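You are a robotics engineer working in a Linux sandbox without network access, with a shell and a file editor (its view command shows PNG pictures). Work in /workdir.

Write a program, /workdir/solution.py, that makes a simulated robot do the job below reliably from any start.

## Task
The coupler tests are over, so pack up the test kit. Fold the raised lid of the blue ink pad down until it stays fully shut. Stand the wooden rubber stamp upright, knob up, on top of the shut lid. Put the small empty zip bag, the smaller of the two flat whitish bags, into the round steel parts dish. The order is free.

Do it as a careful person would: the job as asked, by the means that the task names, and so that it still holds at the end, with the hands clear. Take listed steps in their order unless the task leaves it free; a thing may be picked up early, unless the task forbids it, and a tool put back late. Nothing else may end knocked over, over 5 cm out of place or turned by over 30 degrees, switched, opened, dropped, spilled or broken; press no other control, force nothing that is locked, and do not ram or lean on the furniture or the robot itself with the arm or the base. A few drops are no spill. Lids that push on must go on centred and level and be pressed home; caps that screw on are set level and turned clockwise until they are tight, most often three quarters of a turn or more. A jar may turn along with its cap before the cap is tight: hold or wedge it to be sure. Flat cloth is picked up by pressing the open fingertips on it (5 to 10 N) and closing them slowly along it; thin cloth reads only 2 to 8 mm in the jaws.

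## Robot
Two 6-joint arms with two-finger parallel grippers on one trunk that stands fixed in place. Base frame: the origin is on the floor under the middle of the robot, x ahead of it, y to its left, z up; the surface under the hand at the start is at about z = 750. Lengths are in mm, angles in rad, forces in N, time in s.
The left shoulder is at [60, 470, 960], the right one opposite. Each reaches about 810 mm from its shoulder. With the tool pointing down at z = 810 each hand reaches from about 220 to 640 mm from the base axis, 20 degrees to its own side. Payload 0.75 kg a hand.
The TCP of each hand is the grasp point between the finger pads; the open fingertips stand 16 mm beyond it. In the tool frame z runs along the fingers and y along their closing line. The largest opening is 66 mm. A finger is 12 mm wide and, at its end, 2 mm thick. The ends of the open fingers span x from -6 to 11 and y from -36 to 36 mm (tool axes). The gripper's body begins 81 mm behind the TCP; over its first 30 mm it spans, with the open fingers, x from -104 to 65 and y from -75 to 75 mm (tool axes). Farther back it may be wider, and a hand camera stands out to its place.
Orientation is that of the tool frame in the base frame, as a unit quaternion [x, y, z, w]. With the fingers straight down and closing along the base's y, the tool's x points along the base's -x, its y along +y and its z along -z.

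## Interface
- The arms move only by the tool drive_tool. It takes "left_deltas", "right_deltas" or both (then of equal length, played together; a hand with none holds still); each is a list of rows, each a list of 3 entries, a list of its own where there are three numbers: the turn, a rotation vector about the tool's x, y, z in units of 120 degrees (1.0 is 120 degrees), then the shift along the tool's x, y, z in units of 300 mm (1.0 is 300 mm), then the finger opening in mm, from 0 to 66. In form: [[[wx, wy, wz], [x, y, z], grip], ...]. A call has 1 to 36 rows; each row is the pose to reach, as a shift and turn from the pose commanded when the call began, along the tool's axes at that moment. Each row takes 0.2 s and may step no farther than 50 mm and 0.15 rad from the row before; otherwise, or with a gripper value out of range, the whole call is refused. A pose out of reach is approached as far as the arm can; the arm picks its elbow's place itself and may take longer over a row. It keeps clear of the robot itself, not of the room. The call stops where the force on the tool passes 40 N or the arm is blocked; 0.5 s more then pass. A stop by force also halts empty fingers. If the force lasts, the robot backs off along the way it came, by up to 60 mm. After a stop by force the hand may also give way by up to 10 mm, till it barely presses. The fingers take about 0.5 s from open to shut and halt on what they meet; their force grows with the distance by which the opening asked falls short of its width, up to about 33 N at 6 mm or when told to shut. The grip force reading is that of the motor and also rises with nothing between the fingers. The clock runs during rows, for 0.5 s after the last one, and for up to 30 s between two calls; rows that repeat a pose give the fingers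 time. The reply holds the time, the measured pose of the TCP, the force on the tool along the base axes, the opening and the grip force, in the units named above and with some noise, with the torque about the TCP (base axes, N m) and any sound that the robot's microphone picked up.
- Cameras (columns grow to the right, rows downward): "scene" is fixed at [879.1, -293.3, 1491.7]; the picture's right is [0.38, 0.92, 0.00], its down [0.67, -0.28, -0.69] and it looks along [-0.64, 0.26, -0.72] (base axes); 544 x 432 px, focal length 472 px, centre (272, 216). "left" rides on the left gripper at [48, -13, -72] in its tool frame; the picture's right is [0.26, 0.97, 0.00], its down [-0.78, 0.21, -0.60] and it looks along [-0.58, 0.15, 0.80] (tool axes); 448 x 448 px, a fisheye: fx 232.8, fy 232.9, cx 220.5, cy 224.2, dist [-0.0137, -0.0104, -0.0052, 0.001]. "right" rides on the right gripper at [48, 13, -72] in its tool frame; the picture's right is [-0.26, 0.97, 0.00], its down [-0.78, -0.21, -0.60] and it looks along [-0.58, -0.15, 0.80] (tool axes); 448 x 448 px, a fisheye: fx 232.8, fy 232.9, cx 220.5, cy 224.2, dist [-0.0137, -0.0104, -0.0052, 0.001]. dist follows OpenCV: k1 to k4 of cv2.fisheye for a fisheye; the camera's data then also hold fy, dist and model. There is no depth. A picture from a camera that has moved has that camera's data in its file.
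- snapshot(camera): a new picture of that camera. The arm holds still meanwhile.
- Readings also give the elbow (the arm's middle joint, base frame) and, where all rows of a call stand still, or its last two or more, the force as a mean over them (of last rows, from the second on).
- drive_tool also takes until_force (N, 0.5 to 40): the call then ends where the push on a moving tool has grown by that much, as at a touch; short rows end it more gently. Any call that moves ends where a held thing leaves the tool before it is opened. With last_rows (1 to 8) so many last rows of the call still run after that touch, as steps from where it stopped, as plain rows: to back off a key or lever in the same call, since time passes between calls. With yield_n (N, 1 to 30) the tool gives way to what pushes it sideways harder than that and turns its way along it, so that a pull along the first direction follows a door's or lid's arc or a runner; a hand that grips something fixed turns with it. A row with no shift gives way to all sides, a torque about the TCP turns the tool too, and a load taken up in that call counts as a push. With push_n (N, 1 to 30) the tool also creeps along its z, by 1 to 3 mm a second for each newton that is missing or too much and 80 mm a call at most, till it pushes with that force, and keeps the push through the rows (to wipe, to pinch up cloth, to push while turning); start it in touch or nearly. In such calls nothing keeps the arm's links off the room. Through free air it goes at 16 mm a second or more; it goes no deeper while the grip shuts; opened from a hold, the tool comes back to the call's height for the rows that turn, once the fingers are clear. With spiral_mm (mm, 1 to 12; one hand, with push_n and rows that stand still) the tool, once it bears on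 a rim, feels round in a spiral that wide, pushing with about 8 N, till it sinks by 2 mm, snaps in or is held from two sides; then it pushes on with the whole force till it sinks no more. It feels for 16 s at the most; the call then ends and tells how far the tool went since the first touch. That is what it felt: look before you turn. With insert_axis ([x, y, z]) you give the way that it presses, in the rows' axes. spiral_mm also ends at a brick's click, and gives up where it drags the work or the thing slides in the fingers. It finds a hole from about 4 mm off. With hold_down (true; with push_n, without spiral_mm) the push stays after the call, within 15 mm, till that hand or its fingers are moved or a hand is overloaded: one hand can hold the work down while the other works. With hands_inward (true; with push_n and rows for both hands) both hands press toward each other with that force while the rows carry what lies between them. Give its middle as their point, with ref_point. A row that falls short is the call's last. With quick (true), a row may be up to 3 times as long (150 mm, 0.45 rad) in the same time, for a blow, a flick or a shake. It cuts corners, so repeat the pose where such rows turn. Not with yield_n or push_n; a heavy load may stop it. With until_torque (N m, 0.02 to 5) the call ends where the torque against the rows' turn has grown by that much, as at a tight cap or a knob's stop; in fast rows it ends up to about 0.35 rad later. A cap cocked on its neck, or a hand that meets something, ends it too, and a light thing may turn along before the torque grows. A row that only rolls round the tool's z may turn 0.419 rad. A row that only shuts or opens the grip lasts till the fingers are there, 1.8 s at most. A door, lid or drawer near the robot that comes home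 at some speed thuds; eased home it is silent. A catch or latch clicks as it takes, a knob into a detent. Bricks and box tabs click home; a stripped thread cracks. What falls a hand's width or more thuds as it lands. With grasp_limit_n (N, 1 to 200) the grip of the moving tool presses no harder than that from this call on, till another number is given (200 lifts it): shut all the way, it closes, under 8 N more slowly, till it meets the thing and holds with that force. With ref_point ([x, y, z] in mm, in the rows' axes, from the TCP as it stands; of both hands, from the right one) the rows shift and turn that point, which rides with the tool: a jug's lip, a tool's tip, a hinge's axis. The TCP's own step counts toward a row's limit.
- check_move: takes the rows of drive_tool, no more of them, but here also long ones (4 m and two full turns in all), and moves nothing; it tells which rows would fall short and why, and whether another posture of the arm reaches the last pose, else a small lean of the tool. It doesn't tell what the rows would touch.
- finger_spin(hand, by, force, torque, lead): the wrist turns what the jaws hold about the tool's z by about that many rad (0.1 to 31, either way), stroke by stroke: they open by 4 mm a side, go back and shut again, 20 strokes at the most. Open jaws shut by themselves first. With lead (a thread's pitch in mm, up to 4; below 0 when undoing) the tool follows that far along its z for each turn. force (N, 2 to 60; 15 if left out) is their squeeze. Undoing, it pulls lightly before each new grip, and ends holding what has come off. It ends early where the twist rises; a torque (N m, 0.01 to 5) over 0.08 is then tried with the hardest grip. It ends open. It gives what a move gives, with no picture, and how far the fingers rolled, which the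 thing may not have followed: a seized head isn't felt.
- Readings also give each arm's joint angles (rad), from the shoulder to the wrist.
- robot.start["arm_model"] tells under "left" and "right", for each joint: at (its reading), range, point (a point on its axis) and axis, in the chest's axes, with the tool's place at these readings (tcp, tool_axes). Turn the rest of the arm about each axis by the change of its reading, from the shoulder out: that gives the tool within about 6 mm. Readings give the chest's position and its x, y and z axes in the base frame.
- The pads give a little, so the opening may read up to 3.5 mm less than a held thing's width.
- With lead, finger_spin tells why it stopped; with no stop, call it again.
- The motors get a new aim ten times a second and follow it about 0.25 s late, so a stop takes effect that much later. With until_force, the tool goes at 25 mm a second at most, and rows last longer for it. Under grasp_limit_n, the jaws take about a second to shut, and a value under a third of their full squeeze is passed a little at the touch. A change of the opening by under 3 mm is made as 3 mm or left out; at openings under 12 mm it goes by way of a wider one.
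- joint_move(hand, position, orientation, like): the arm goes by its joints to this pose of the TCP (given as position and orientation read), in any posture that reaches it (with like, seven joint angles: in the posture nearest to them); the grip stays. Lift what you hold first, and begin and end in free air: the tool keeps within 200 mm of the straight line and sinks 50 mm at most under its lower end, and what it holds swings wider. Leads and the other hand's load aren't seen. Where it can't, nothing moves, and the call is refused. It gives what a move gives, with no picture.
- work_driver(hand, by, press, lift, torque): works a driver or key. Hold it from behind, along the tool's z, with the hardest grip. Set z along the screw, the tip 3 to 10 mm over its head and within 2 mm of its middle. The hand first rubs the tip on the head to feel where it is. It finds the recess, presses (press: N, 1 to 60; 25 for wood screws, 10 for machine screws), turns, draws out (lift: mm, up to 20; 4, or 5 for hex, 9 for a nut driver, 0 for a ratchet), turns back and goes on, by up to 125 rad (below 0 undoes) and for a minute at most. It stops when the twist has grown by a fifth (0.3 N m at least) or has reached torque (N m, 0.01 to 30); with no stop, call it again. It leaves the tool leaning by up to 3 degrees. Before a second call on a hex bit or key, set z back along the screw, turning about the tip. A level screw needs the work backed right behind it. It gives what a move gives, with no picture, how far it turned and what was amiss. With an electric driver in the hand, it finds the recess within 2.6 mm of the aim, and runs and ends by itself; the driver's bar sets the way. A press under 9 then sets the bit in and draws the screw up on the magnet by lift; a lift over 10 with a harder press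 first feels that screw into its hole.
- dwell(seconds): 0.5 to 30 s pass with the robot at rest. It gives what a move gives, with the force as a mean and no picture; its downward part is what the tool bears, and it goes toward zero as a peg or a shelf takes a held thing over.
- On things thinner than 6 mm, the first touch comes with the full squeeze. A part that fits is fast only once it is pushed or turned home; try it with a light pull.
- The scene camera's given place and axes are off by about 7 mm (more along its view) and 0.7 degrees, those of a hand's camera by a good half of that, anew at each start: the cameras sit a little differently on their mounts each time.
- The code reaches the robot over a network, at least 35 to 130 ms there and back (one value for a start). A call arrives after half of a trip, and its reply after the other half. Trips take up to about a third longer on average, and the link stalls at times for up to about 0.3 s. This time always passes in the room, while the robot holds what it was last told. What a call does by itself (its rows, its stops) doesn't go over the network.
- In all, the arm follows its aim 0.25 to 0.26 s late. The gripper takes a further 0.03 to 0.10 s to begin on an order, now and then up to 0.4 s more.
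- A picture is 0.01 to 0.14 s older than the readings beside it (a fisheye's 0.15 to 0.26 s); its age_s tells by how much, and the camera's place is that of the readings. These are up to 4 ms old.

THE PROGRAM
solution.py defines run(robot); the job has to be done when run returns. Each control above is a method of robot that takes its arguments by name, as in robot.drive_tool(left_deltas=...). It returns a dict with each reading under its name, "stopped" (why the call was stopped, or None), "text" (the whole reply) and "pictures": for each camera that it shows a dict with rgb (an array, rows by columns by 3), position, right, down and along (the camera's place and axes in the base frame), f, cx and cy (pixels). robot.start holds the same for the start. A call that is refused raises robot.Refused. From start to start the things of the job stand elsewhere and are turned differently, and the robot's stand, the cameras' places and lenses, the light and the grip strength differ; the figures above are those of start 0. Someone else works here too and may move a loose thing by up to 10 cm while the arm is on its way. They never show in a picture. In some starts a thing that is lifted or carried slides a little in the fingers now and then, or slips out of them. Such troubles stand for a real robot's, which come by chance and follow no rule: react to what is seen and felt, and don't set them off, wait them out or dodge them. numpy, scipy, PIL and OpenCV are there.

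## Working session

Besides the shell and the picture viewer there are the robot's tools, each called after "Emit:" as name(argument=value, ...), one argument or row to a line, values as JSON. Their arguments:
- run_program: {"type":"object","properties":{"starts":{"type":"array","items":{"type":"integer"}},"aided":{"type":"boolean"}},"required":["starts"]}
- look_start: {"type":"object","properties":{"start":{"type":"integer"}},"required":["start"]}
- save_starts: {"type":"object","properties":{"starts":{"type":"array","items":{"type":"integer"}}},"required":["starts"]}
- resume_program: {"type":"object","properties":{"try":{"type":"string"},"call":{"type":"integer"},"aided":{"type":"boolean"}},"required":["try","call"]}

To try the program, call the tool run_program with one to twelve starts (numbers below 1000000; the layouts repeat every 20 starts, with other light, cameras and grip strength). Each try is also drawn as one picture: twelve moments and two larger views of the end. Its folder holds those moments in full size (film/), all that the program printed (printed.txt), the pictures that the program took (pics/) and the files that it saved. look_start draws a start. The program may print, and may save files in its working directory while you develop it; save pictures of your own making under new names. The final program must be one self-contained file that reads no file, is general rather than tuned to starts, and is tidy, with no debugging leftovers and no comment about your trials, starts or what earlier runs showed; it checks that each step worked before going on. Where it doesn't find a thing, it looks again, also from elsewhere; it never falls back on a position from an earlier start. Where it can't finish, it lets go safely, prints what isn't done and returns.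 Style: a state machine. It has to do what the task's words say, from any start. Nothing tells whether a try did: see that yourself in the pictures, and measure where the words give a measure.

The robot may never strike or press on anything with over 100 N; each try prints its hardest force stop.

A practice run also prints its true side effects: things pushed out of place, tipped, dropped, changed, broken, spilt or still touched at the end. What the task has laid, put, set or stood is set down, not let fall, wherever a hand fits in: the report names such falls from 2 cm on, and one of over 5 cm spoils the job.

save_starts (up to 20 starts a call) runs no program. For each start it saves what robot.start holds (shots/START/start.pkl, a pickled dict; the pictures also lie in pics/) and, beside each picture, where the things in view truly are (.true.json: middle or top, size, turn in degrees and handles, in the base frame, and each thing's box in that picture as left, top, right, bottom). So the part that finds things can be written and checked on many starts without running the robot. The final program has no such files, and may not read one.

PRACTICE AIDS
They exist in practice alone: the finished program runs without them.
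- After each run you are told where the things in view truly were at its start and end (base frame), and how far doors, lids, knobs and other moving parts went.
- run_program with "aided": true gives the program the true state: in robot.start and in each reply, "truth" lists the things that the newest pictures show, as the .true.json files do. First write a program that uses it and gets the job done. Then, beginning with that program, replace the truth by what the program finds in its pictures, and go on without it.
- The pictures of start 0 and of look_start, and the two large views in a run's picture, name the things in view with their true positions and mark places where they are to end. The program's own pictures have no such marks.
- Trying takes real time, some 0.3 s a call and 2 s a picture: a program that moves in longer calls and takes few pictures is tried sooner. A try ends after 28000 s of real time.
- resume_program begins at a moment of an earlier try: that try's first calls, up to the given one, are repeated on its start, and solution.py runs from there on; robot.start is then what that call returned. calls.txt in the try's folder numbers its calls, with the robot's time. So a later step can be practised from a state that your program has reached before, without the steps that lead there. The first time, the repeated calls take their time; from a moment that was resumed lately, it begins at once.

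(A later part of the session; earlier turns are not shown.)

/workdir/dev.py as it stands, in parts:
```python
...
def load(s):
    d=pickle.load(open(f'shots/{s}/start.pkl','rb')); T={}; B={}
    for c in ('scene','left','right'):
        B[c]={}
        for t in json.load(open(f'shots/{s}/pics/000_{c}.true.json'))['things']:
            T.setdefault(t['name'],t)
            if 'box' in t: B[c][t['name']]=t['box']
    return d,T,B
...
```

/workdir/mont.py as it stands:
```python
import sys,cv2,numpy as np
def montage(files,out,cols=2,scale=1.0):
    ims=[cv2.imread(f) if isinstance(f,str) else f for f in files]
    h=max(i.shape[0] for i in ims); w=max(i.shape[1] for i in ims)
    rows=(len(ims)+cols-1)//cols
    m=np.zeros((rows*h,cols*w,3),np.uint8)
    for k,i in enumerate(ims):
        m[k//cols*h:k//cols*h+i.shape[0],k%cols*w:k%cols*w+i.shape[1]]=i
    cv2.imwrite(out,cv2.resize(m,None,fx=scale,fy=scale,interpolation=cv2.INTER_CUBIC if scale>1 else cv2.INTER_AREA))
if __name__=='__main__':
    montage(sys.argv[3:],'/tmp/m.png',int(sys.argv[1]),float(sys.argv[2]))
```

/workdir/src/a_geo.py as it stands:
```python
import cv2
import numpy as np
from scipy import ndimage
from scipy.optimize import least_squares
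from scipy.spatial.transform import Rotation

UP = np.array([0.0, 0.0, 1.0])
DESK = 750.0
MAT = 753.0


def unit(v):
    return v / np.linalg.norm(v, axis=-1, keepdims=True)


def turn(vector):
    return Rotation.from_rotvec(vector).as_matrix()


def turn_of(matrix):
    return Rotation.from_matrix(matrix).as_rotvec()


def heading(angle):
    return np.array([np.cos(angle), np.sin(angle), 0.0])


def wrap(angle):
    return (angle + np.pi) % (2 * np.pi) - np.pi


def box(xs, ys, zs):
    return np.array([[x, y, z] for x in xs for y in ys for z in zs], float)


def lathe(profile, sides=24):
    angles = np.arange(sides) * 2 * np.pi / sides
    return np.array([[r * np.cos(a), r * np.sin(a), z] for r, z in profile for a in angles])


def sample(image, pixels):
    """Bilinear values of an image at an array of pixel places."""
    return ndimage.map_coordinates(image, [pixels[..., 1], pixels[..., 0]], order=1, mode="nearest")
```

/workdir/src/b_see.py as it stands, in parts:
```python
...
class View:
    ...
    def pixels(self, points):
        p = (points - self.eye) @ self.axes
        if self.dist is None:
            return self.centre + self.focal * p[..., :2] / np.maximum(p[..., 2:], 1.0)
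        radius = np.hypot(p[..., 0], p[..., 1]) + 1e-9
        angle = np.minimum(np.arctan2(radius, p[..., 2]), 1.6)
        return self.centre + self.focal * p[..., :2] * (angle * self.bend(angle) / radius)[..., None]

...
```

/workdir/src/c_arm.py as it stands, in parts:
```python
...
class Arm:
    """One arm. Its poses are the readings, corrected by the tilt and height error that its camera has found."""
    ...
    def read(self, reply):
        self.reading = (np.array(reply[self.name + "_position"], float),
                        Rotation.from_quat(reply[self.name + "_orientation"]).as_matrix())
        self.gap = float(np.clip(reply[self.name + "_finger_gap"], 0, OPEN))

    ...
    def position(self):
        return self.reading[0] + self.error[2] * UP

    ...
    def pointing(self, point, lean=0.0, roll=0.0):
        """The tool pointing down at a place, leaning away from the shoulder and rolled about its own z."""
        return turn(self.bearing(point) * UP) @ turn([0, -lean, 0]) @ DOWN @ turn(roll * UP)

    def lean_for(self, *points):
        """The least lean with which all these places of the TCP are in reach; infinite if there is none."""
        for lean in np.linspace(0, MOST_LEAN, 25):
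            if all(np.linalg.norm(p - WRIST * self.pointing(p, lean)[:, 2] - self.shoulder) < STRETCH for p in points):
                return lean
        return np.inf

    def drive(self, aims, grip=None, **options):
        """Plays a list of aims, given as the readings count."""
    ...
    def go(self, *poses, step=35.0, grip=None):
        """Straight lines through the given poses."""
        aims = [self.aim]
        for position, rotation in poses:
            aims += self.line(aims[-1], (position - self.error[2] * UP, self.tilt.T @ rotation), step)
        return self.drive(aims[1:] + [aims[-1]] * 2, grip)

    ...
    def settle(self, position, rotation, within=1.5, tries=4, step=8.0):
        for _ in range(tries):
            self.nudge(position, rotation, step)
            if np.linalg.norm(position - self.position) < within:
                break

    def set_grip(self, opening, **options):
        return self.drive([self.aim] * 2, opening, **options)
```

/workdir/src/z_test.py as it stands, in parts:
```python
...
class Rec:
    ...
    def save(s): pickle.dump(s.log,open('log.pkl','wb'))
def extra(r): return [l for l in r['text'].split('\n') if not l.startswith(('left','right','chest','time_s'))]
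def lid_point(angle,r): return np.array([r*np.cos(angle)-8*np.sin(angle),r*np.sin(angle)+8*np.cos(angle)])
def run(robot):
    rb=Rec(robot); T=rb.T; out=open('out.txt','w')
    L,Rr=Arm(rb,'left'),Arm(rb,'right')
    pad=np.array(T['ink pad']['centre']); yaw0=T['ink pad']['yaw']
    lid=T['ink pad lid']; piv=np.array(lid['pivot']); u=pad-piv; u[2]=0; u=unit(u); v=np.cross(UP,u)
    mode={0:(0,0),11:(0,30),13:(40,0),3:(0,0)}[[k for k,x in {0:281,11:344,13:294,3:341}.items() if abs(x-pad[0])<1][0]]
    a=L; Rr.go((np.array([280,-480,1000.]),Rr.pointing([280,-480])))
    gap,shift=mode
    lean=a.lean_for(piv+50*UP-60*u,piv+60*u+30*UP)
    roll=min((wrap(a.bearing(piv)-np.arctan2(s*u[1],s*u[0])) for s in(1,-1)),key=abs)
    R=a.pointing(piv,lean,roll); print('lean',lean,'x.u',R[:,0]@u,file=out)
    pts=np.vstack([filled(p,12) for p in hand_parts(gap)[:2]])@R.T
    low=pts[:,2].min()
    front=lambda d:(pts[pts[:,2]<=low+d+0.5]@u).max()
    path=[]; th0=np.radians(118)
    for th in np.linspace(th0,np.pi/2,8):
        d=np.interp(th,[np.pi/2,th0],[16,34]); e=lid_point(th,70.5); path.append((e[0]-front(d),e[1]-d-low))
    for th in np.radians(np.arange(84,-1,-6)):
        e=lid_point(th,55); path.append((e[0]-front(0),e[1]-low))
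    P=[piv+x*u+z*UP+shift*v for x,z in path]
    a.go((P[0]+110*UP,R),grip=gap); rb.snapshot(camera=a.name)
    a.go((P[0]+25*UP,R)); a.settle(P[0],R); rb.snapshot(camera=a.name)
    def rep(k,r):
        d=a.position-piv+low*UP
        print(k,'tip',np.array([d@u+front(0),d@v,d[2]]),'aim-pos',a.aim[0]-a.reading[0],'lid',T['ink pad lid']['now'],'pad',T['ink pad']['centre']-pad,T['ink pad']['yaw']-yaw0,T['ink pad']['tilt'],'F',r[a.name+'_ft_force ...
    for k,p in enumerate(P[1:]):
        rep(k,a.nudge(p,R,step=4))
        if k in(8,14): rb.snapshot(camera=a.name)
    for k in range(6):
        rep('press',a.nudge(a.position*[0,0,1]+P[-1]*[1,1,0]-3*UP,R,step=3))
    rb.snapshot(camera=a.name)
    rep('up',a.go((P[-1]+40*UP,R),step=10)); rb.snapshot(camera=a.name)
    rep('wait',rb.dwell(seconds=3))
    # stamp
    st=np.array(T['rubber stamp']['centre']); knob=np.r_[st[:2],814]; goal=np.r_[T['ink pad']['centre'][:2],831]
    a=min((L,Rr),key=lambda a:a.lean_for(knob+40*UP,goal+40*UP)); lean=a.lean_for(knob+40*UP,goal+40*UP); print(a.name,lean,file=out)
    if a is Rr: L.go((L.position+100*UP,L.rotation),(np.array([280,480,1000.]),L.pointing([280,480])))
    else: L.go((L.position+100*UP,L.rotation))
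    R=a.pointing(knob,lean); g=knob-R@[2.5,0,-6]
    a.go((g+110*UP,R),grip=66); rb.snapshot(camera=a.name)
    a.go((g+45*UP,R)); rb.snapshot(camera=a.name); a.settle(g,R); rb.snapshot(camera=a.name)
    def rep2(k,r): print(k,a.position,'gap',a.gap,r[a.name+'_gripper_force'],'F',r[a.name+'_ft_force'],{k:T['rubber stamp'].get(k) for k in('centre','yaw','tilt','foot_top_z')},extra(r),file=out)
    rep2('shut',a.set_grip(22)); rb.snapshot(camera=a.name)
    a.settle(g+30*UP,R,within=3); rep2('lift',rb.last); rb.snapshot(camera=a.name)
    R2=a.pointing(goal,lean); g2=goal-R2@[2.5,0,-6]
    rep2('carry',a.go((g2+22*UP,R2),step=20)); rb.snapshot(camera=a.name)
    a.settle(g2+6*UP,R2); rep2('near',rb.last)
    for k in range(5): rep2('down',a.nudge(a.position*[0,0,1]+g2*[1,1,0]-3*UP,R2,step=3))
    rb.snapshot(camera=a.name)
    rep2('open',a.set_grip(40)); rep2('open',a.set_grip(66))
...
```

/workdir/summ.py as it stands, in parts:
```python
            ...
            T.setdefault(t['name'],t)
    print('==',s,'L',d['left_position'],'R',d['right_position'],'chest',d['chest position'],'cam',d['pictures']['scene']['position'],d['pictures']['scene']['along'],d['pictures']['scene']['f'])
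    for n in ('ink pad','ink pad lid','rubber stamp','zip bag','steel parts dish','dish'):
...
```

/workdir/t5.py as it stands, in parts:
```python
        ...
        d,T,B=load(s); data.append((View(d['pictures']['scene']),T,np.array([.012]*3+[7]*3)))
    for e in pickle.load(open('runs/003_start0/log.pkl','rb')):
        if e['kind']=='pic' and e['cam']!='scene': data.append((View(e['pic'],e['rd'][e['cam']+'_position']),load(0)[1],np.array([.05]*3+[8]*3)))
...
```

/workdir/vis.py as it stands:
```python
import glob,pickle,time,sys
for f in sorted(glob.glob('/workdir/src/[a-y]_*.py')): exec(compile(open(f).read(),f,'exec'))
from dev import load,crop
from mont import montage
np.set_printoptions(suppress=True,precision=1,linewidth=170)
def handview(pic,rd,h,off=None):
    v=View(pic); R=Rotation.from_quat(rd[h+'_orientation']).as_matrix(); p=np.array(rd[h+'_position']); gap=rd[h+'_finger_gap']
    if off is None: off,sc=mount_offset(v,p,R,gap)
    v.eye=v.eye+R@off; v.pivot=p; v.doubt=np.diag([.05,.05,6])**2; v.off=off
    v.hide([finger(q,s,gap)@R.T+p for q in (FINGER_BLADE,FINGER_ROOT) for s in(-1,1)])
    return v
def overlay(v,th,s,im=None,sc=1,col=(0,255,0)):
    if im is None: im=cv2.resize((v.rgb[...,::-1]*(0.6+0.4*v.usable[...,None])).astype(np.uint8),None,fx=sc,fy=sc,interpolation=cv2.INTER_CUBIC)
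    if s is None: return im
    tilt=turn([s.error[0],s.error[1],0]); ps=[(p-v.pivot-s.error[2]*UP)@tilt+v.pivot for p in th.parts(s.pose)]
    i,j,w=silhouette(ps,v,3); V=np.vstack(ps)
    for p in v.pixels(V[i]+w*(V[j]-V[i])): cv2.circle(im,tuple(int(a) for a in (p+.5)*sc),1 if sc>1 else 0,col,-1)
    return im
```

View /tmp/m.png

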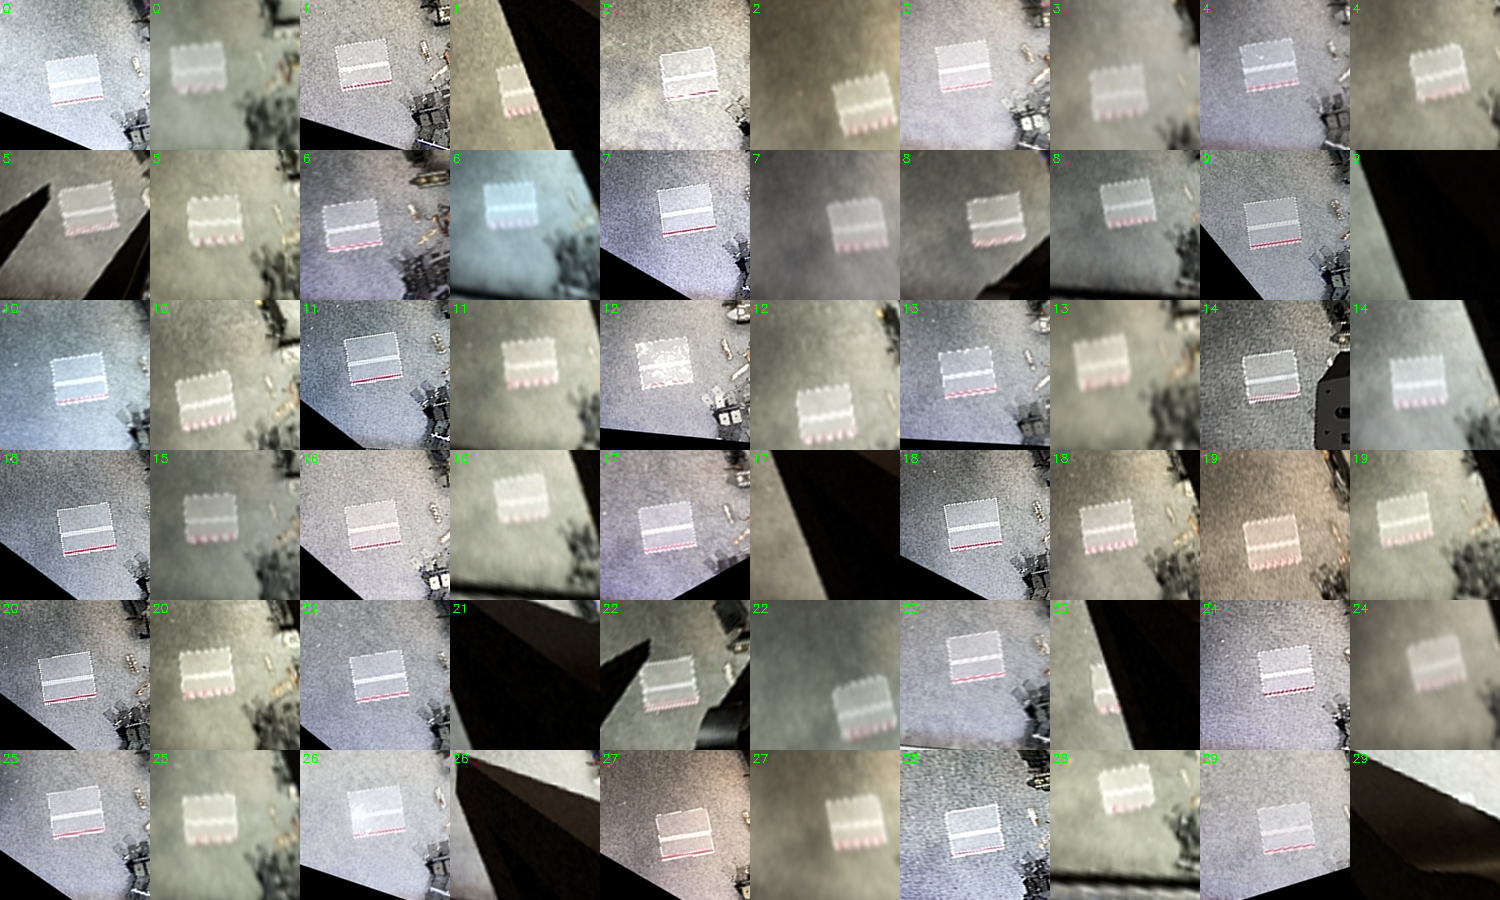

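```bash
cd /workdir && cat > t9.py <<'EOF'
exec(open('vis.py').read())
ims=[];raw=[]
for run in('003_start0','004_start0'):
  L=pickle.load(open(f'runs/{run}/log.pkl','rb'))
  off=None
  for e in L:
    if e['kind']!='pic' or e['cam']!='right': continue
    p=e['rd']['right_position']
    v=handview(e['pic'],e['rd'],'right',off); off=v.off
    if p[0]<480: continue
    c=np.array([613,-102,754.])
    g=np.stack(np.meshgrid(np.arange(-60,60,.4),np.arange(-60,60,.4),indexing='ij'),-1)
    P=np.concatenate([g,np.zeros((300,300,1))],-1)@turn([0,0,np.radians(8)]).T+c
    px=v.pixels(P).astype(np.float32)
    im=cv2.remap(v.rgb,px[...,0],px[...,1],cv2.INTER_CUBIC).clip(0,255).astype(np.uint8)[...,::-1].copy()
    cv2.putText(im,str(p),(2,12),0,0.4,(0,255,0))
    ims.append(im); raw.append(cv2.resize(v.rgb[...,::-1].astype(np.uint8),(300,300),interpolation=cv2.INTER_AREA))
print(len(ims))
montage(ims[:15]+[0*ims[0]]*(15-len(ims[:15]))+raw[5:15],'/tmp/m.png',5,1.0)
EOF
python3 t9.py
```

```text
13
```

View /tmp/m.png

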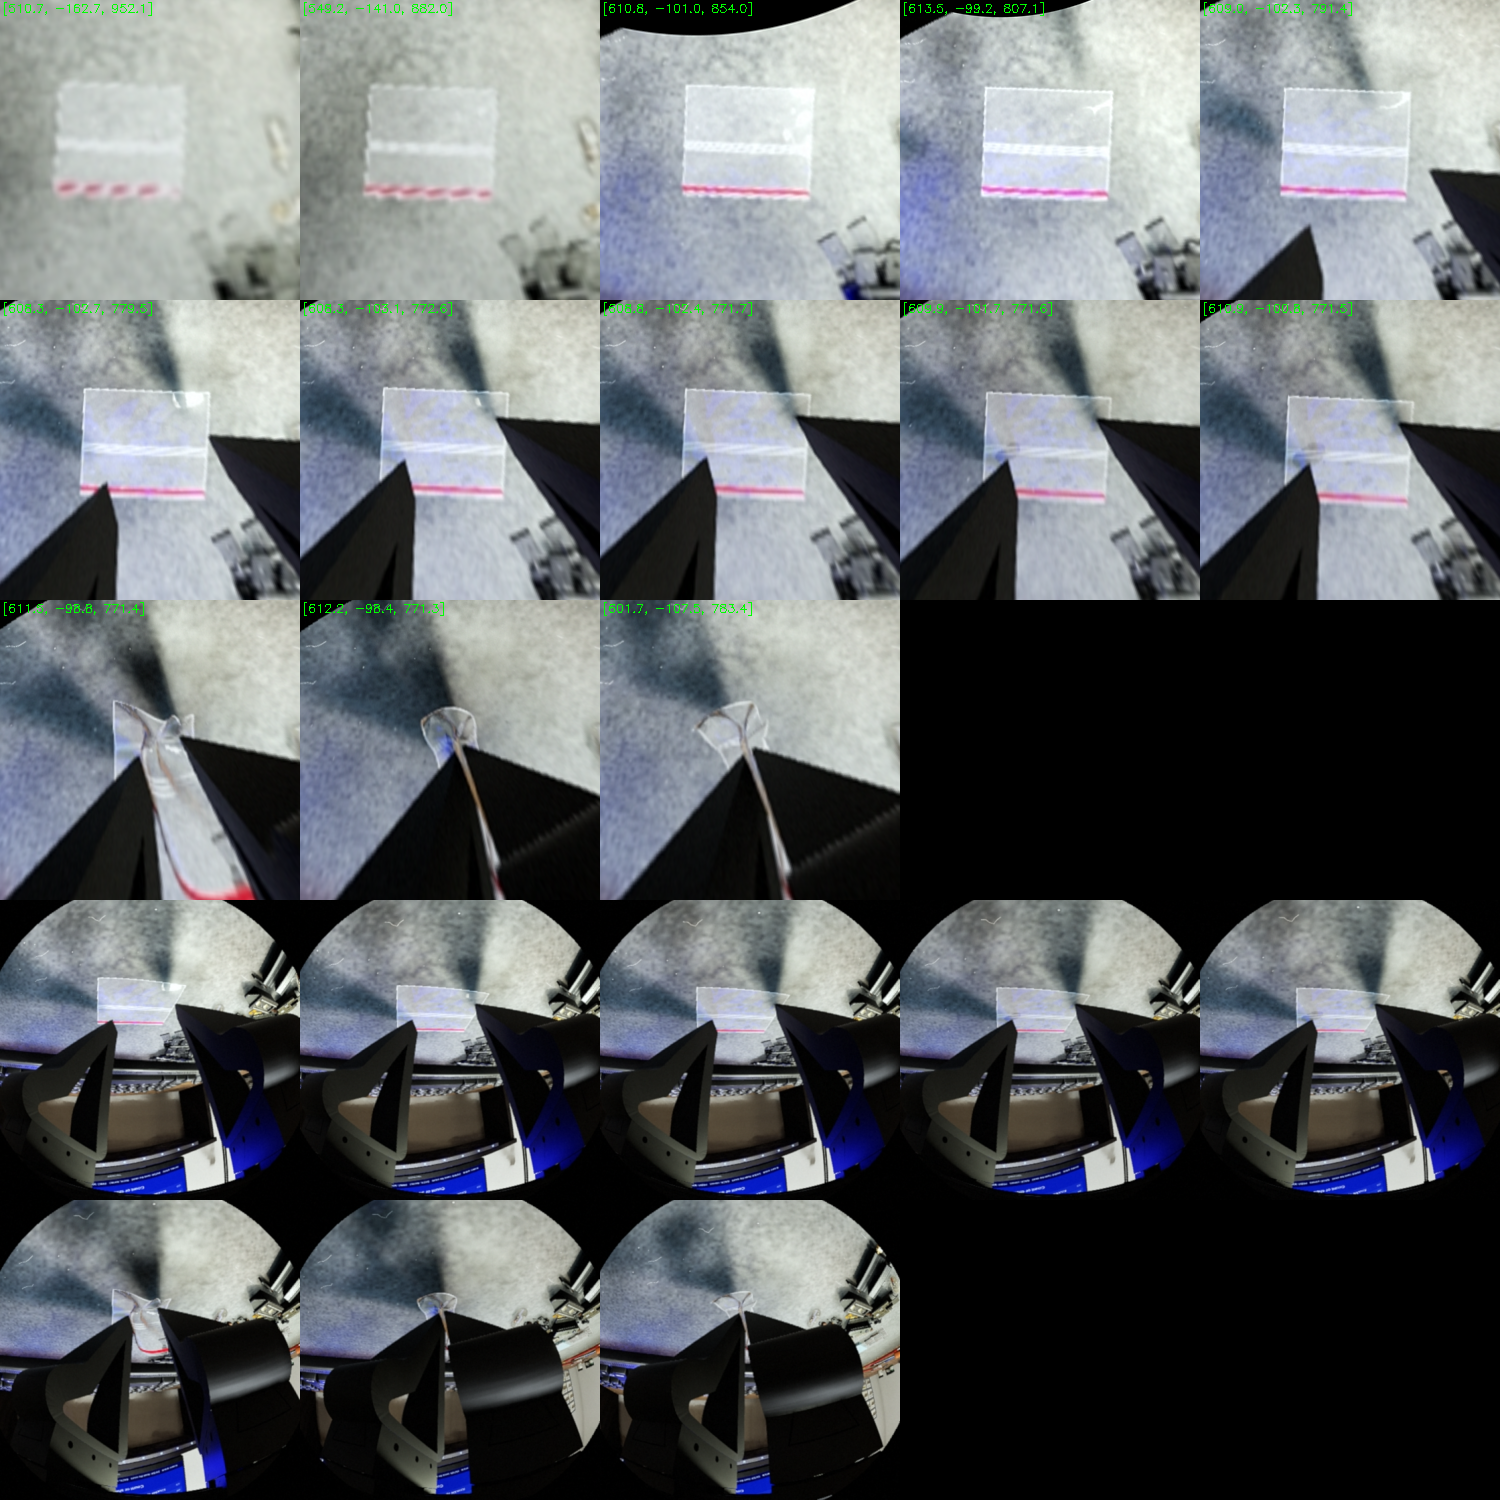

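```bash
cd /workdir && python3 - <<'EOF'
s=open('src/z_test.py').read()
head=s[:s.index('def lid_point')]
open('src/z_test.py','w').write(head+'''
def run(robot):
    rb=Rec(robot)
    with open('out.txt','w') as out:
        try: job(rb,rb.T,out)
        finally: rb.save()
def job(rb,T,out):
    a=Arm(rb,'right')
    def rep(k,r):
        b=T['zip bag']; print(k,a.position,'lag',a.aim[0]-a.reading[0],'gap',a.gap,r['right_gripper_force'],'F',r['right_mean force'] if 'right_mean force' in r else r['right_ft_force'],b['centre'],b.get('top_z'),b.get('lies_open'),extra(r),file=out)
    for rnd in range(2):
        bag=np.array(T['zip bag']['centre']); bag[2]=753.5 if rnd==0 else 750
        lean=a.lean_for(bag+20*UP,bag+70*UP); R=a.pointing(bag,lean); print('lean',lean,file=out)
        tip=np.array([9.5 if lean>0.1 else 4.5,0,16]); g=bag-R@tip
        back=-R[:,2]
        rep('look',a.go((g+130*back,R),grip=40)); rb.snapshot(camera='right')
        rep('look',a.go((g+50*back,R))); rb.snapshot(camera='right')
        a.settle(g+14*UP,R); rep('near',rb.last); rb.snapshot(camera='right')
        a.settle(g+6*UP,R); rep('near',rb.last)
        for k in range(7):
            z=a.position[2]
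            rep('down',a.drive([(a.aim[0]-3*UP,a.aim[1])]*3))
        rb.snapshot(camera='right')
        for w in(30,20,12,0): rep('shut',a.set_grip(w))
        rb.snapshot(camera='right')
        rep('lift',a.go((g+40*UP+20*back,R),step=10)); rb.snapshot(camera='right')
        if rnd==0:
            spot=np.array([420,-330,790.]) if T['steel parts dish']['centre'][0]<330 else np.array([430,-100,790.])
            R2=a.pointing(spot,0)
            rep('carry',a.go((spot+30*UP,R2))); rb.snapshot(camera='right')
            rep('drop',a.set_grip(40)); rb.snapshot(camera='right')
            rep('up',a.go((spot+130*UP,R2))); rb.snapshot(camera='right'); rb.snapshot(camera='scene')
            continue
        d=np.r_[T['steel parts dish']['centre'][:2],764.]; R2=a.pointing(d,0)
        rep('carry',a.go((a.position*[1,1,0]+860*UP,R),(d+96*UP,R2))); rb.snapshot(camera='right')
        a.settle(d+26*UP,R2); rep('low',rb.last); rb.snapshot(camera='right')
        for w in(8,16,28,44): rep('open',a.set_grip(w))
        rb.snapshot(camera='right')
        rep('up',a.go((d+80*UP,R2),step=10)); rb.snapshot(camera='right')
        rep('up',a.go((d+150*UP,R2))); rb.snapshot(camera='right')
        a.go((np.array([280,-520,1000.]),a.pointing([280,-520]))); rb.snapshot(camera='scene')
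''')
EOF
cat src/a_geo.py src/b_see.py src/c_arm.py src/z_test.py > solution.py; python3 -c "import solution"
```

```text
(no output)
```

Emit:
run_program(
  starts=[2,13,26],
  aided=true,
)

```text
start 2: the program ran to its end; ended at 80 s after 74 calls; force stops 0; side effects: none; picture: runs/009_start2/film.png
truly, at the start (base frame, mm): ink pad lid middle [309.0, 148.0, 790.0], turned to 110.5 degrees (shut 0.0, open 178.0); rubber stamp middle [304.0, -24.0, 788.0], turned 71.0 degrees; ink pad middle [258.0, 169.0, 757.0], turned -112.0 degrees; zip bag middle [613.0, -102.0, 754.0], its own corners [[586.0, -79.0, 753.0], [594.0, -131.0, 754.0], [639.0, -124.0, 754.0], [632.0, -72.0, 753.0]], 100% lying open; dish top [322.0, -215.0, 764.0], turned -120.0 degrees; tweezers middle [503.0, 234.0, 757.0], turned -58.0 degrees; tweezers leg middle [505.0, 239.0, 757.0], turned to -0.0 degrees (shut 0.0, open 5.0); sprue offcut middle [308.0, -216.0, 765.0], turned -85.0 degrees; steel parts dish middle [322.0, -215.0, 771.0], turned -120.0 degrees; scratched height gauge middle [545.0, 19.0, 759.0], turned 180.0 degrees; cross screwdriver middle [620.0, 410.0, 765.0], turned -4.0 degrees; blister pack middle [643.0, 119.0, 756.0], turned -96.0 degrees; grey height gauge middle [586.0, 26.0, 760.0], turned -53.0 degrees; pencil middle [660.0, 375.0, 754.0], turned 1.0 degrees; black height gauge middle [529.0, -38.0, 763.0], turned -154.0 degrees; studded height gauge middle [566.0, -16.0, 759.0], turned -82.0 degrees
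truly, at the end (base frame, mm): ink pad lid middle [309.0, 148.0, 790.0], turned to 110.5 degrees (shut 0.0, open 178.0); rubber stamp middle [304.0, -24.0, 788.0], turned 71.0 degrees; ink pad middle [258.0, 169.0, 757.0], turned -112.0 degrees; zip bag middle [594.0, -88.0, 755.0], its own corners [[579.0, -58.0, 756.0], [567.0, -108.0, 753.0], [604.0, -113.0, 756.0], [623.0, -71.0, 760.0]], 98% lying open; dish top [322.0, -215.0, 764.0], turned -120.0 degrees; tweezers middle [503.0, 234.0, 757.0], turned -58.0 degrees; tweezers leg middle [505.0, 239.0, 757.0], turned to -0.0 degrees (shut 0.0, open 5.0); model shunter middle [510.0, -535.0, 794.0], turned -90.0 degrees; scratched height gauge middle [545.0, 19.0, 759.0], turned 180.0 degrees; cross screwdriver middle [620.0, 410.0, 765.0], turned -4.0 degrees; blister pack middle [643.0, 119.0, 756.0], turned -96.0 degrees; grey height gauge middle [586.0, 26.0, 760.0], turned -53.0 degrees; open wagon middle [510.0, -720.0, 785.0], turned -90.0 degrees; sprue offcut middle [308.0, -216.0, 765.0], turned -85.0 degrees; steel parts dish middle [322.0, -215.0, 771.0], turned -120.0 degrees; sprue offcut middle [337.0, -212.0, 765.0], turned -100.0 degrees
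truly, parts that move: ink pad lid turns from 0 (shut) to 178 (open) degrees: 110.5 at the start, 110.5 to 110.5 on the way, 110.5 at the end; tweezers leg turns from 0 (shut) to 5 (open) degrees: -0 at the start, -0 to -0 on the way, -0 at the end; keyboard second alt key slides from 0 (shut) to 4 (open) mm: -0 at the start, -0 to -0 on the way, -0 at the end; keyboard fn key slides from 0 (shut) to 4 (open) mm: -0 at the start, -0 to -0 on the way, -0 at the end; keyboard menu key slides from 0 (shut) to 4 (open) mm: -0 at the start, -0 to -0 on the way, -0 at the end; keyboard forward arrow key slides from 0 (shut) to 4 (open) mm: -0 at the start, -0 to -0 on the way, -0 at the end; keyboard down arrow key slides from 0 (shut) to 4 (open) mm: -0 at the start, -0 to -0 on the way, -0 at the end; keyboard back arrow key slides from 0 (shut) to 4 (open) mm: -0 at the start, -0 to -0 on the way, -0 at the end

start 13: the program ran to its end; ended at 84 s after 73 calls; force stops 0; side effects: none; picture: runs/009_start13/film.png
truly, at the start (base frame, mm): ink pad lid middle [319.0, 158.0, 790.0], turned to 110.5 degrees (shut 0.0, open 178.0); rubber stamp middle [397.0, -80.0, 788.0], turned 149.0 degrees; ink pad middle [294.0, 109.0, 757.0], turned -27.0 degrees; zip bag middle [663.0, -152.0, 754.0], its own corners [[636.0, -129.0, 753.0], [644.0, -181.0, 754.0], [689.0, -174.0, 754.0], [682.0, -123.0, 753.0]], 100% lying open; dish top [369.0, -242.0, 764.0], turned -117.0 degrees; sprue offcut middle [355.0, -244.0, 765.0], turned -82.0 degrees; steel parts dish middle [369.0, -242.0, 771.0], turned -117.0 degrees; sprue offcut middle [384.0, -239.0, 765.0], turned -97.0 degrees; tweezers middle [553.0, 184.0, 757.0], turned -58.0 degrees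; tweezers leg middle [555.0, 189.0, 757.0], turned to -0.0 degrees (shut 0.0, open 5.0); black height gauge middle [579.0, -89.0, 763.0], turned -154.0 degrees; scratched height gauge middle [595.0, -31.0, 759.0], turned 180.0 degrees; studded height gauge middle [616.0, -66.0, 759.0], turned -82.0 degrees; grey height gauge middle [636.0, -24.0, 760.0], turned -53.0 degrees
truly, at the end (base frame, mm): ink pad lid middle [319.0, 158.0, 790.0], turned to 110.5 degrees (shut 0.0, open 178.0); rubber stamp middle [380.0, -62.0, 788.0], turned 138.0 degrees; ink pad middle [294.0, 109.0, 757.0], turned -27.0 degrees; zip bag middle [356.0, -244.0, 772.0], its own corners [[363.0, -262.0, 785.0], [326.0, -249.0, 764.0], [362.0, -222.0, 765.0], [381.0, -235.0, 773.0]], 56% lying open; dish top [369.0, -242.0, 764.0], turned -117.0 degrees; model shunter middle [560.0, -585.0, 794.0], turned -90.0 degrees; tweezers middle [553.0, 184.0, 757.0], turned -58.0 degrees; sprue offcut middle [355.0, -244.0, 765.0], turned -82.0 degrees; tweezers leg middle [555.0, 189.0, 757.0], turned to -0.0 degrees (shut 0.0, open 5.0); steel parts dish middle [369.0, -242.0, 771.0], turned -117.0 degrees; sprue offcut middle [384.0, -239.0, 765.0], turned -97.0 degrees; scratched height gauge middle [595.0, -31.0, 759.0], turned 180.0 degrees; open wagon middle [560.0, -770.0, 785.0], turned -90.0 degrees; speed knob middle [671.0, -612.0, 818.0], turned to 0.0 degrees (shut 0.0, open 270.0); black height gauge middle [579.0, -89.0, 763.0], turned -154.0 degrees; grey height gauge middle [636.0, -24.0, 760.0], turned -53.0 degrees
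truly, parts that move: ink pad lid turns from 0 (shut) to 178 (open) degrees: 110.5 at the start, 110.5 to 110.5 on the way, 110.5 at the end; tweezers leg turns from 0 (shut) to 5 (open) degrees: -0 at the start, -0 to -0 on the way, -0 at the end; keyboard second alt key slides from 0 (shut) to 4 (open) mm: -0 at the start, -0 to -0 on the way, -0 at the end; keyboard fn key slides from 0 (shut) to 4 (open) mm: -0 at the start, -0 to -0 on the way, -0 at the end; speed knob turns from 0 (shut) to 270 (open) degrees: 0 at the start, 0 to 0 on the way, 0 at the end

start 26: the program ran to its end; ended at 89 s after 76 calls; force stops 0; side effects: none; picture: runs/009_start26/film.png
truly, at the start (base frame, mm): ink pad lid middle [306.0, 89.0, 790.0], turned to 110.5 degrees (shut 0.0, open 178.0); rubber stamp middle [395.0, -157.0, 788.0], turned -90.0 degrees; ink pad middle [356.0, 66.0, 757.0], turned 66.0 degrees; zip bag middle [613.0, -152.0, 754.0], its own corners [[586.0, -129.0, 753.0], [594.0, -181.0, 754.0], [639.0, -174.0, 754.0], [632.0, -122.0, 753.0]], 100% lying open; dish top [290.0, -342.0, 764.0], turned 128.0 degrees; tweezers middle [503.0, 184.0, 757.0], turned -58.0 degrees; tweezers leg middle [505.0, 189.0, 757.0], turned to -0.0 degrees (shut 0.0, open 5.0); scratched height gauge middle [545.0, -31.0, 759.0], turned 180.0 degrees; sprue offcut middle [295.0, -328.0, 765.0], turned 163.0 degrees; steel parts dish middle [290.0, -342.0, 771.0], turned 128.0 degrees; sprue offcut middle [287.0, -357.0, 765.0], turned 148.0 degrees; black height gauge middle [529.0, -88.0, 763.0], turned -154.0 degrees; leaflet bag middle [580.0, -320.0, 753.0], its own corners [[541.0, -278.0, 753.0], [536.0, -356.0, 753.0], [619.0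, -362.0, 753.0], [624.0, -284.0, 753.0]], 100% lying open; coupler box middle [583.0, 4.0, 754.0], turned -132.0 degrees; studded height gauge middle [566.0, -66.0, 759.0], turned -82.0 degrees; grey height gauge middle [586.0, -24.0, 760.0], turned -53.0 degrees
truly, at the end (base frame, mm): ink pad lid middle [306.0, 89.0, 790.0], turned to 110.5 degrees (shut 0.0, open 178.0); rubber stamp middle [395.0, -157.0, 788.0], turned -90.0 degrees; ink pad middle [356.0, 66.0, 757.0], turned 66.0 degrees; zip bag middle [280.0, -354.0, 769.0], its own corners [[269.0, -336.0, 764.0], [259.0, -379.0, 772.0], [303.0, -372.0, 774.0], [296.0, -330.0, 767.0]], 76% lying open; dish top [290.0, -342.0, 764.0], turned 128.0 degrees; sprue offcut middle [287.0, -357.0, 765.0], turned 148.0 degrees; tweezers middle [503.0, 184.0, 757.0], turned -58.0 degrees; tweezers leg middle [505.0, 189.0, 757.0], turned to -0.0 degrees (shut 0.0, open 5.0); steel parts dish middle [290.0, -342.0, 771.0], turned 128.0 degrees; sprue offcut middle [295.0, -328.0, 765.0], turned 163.0 degrees; scratched height gauge middle [545.0, -31.0, 759.0], turned 180.0 degrees; model shunter middle [510.0, -585.0, 794.0], turned -90.0 degrees; black height gauge middle [529.0, -88.0, 763.0], turned -154.0 degrees; coupler box middle [583.0, 4.0, 754.0], turned -132.0 degrees; studded height gauge middle [566.0, -66.0, 759.0], turned -82.0 degrees; grey height gauge middle [586.0, -24.0, 760.0], turned -53.0 degrees
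truly, parts that move: ink pad lid turns from 0 (shut) to 178 (open) degrees: 110.5 at the start, 110.5 to 110.5 on the way, 110.5 at the end; tweezers leg turns from 0 (shut) to 5 (open) degrees: -0 at the start, -0 to -0 on the way, -0 at the end; keyboard second alt key slides from 0 (shut) to 4 (open) mm: -0 at the start, -0 to -0 on the way, -0 at the end; keyboard fn key slides from 0 (shut) to 4 (open) mm: -0 at the start, -0 to -0 on the way, -0 at the end; keyboard space key slides from 0 (shut) to 4 (open) mm: -0 at the start, -0 to -0 on the way, -0 at the end; model shunter axle turns from 0 (shut) to 360 (open) degrees: 0 at the start, 0 to 0 on the way, 0 at the end; model shunter axle turns from 0 (shut) to 360 (open) degrees: 0 at the start, 0 to 0 on the way, 0 at the end; keyboard second ctrl key slides from 0 (shut) to 4 (open) mm: -0 at the start, -0 to -0 on the way, -0 at the end
```

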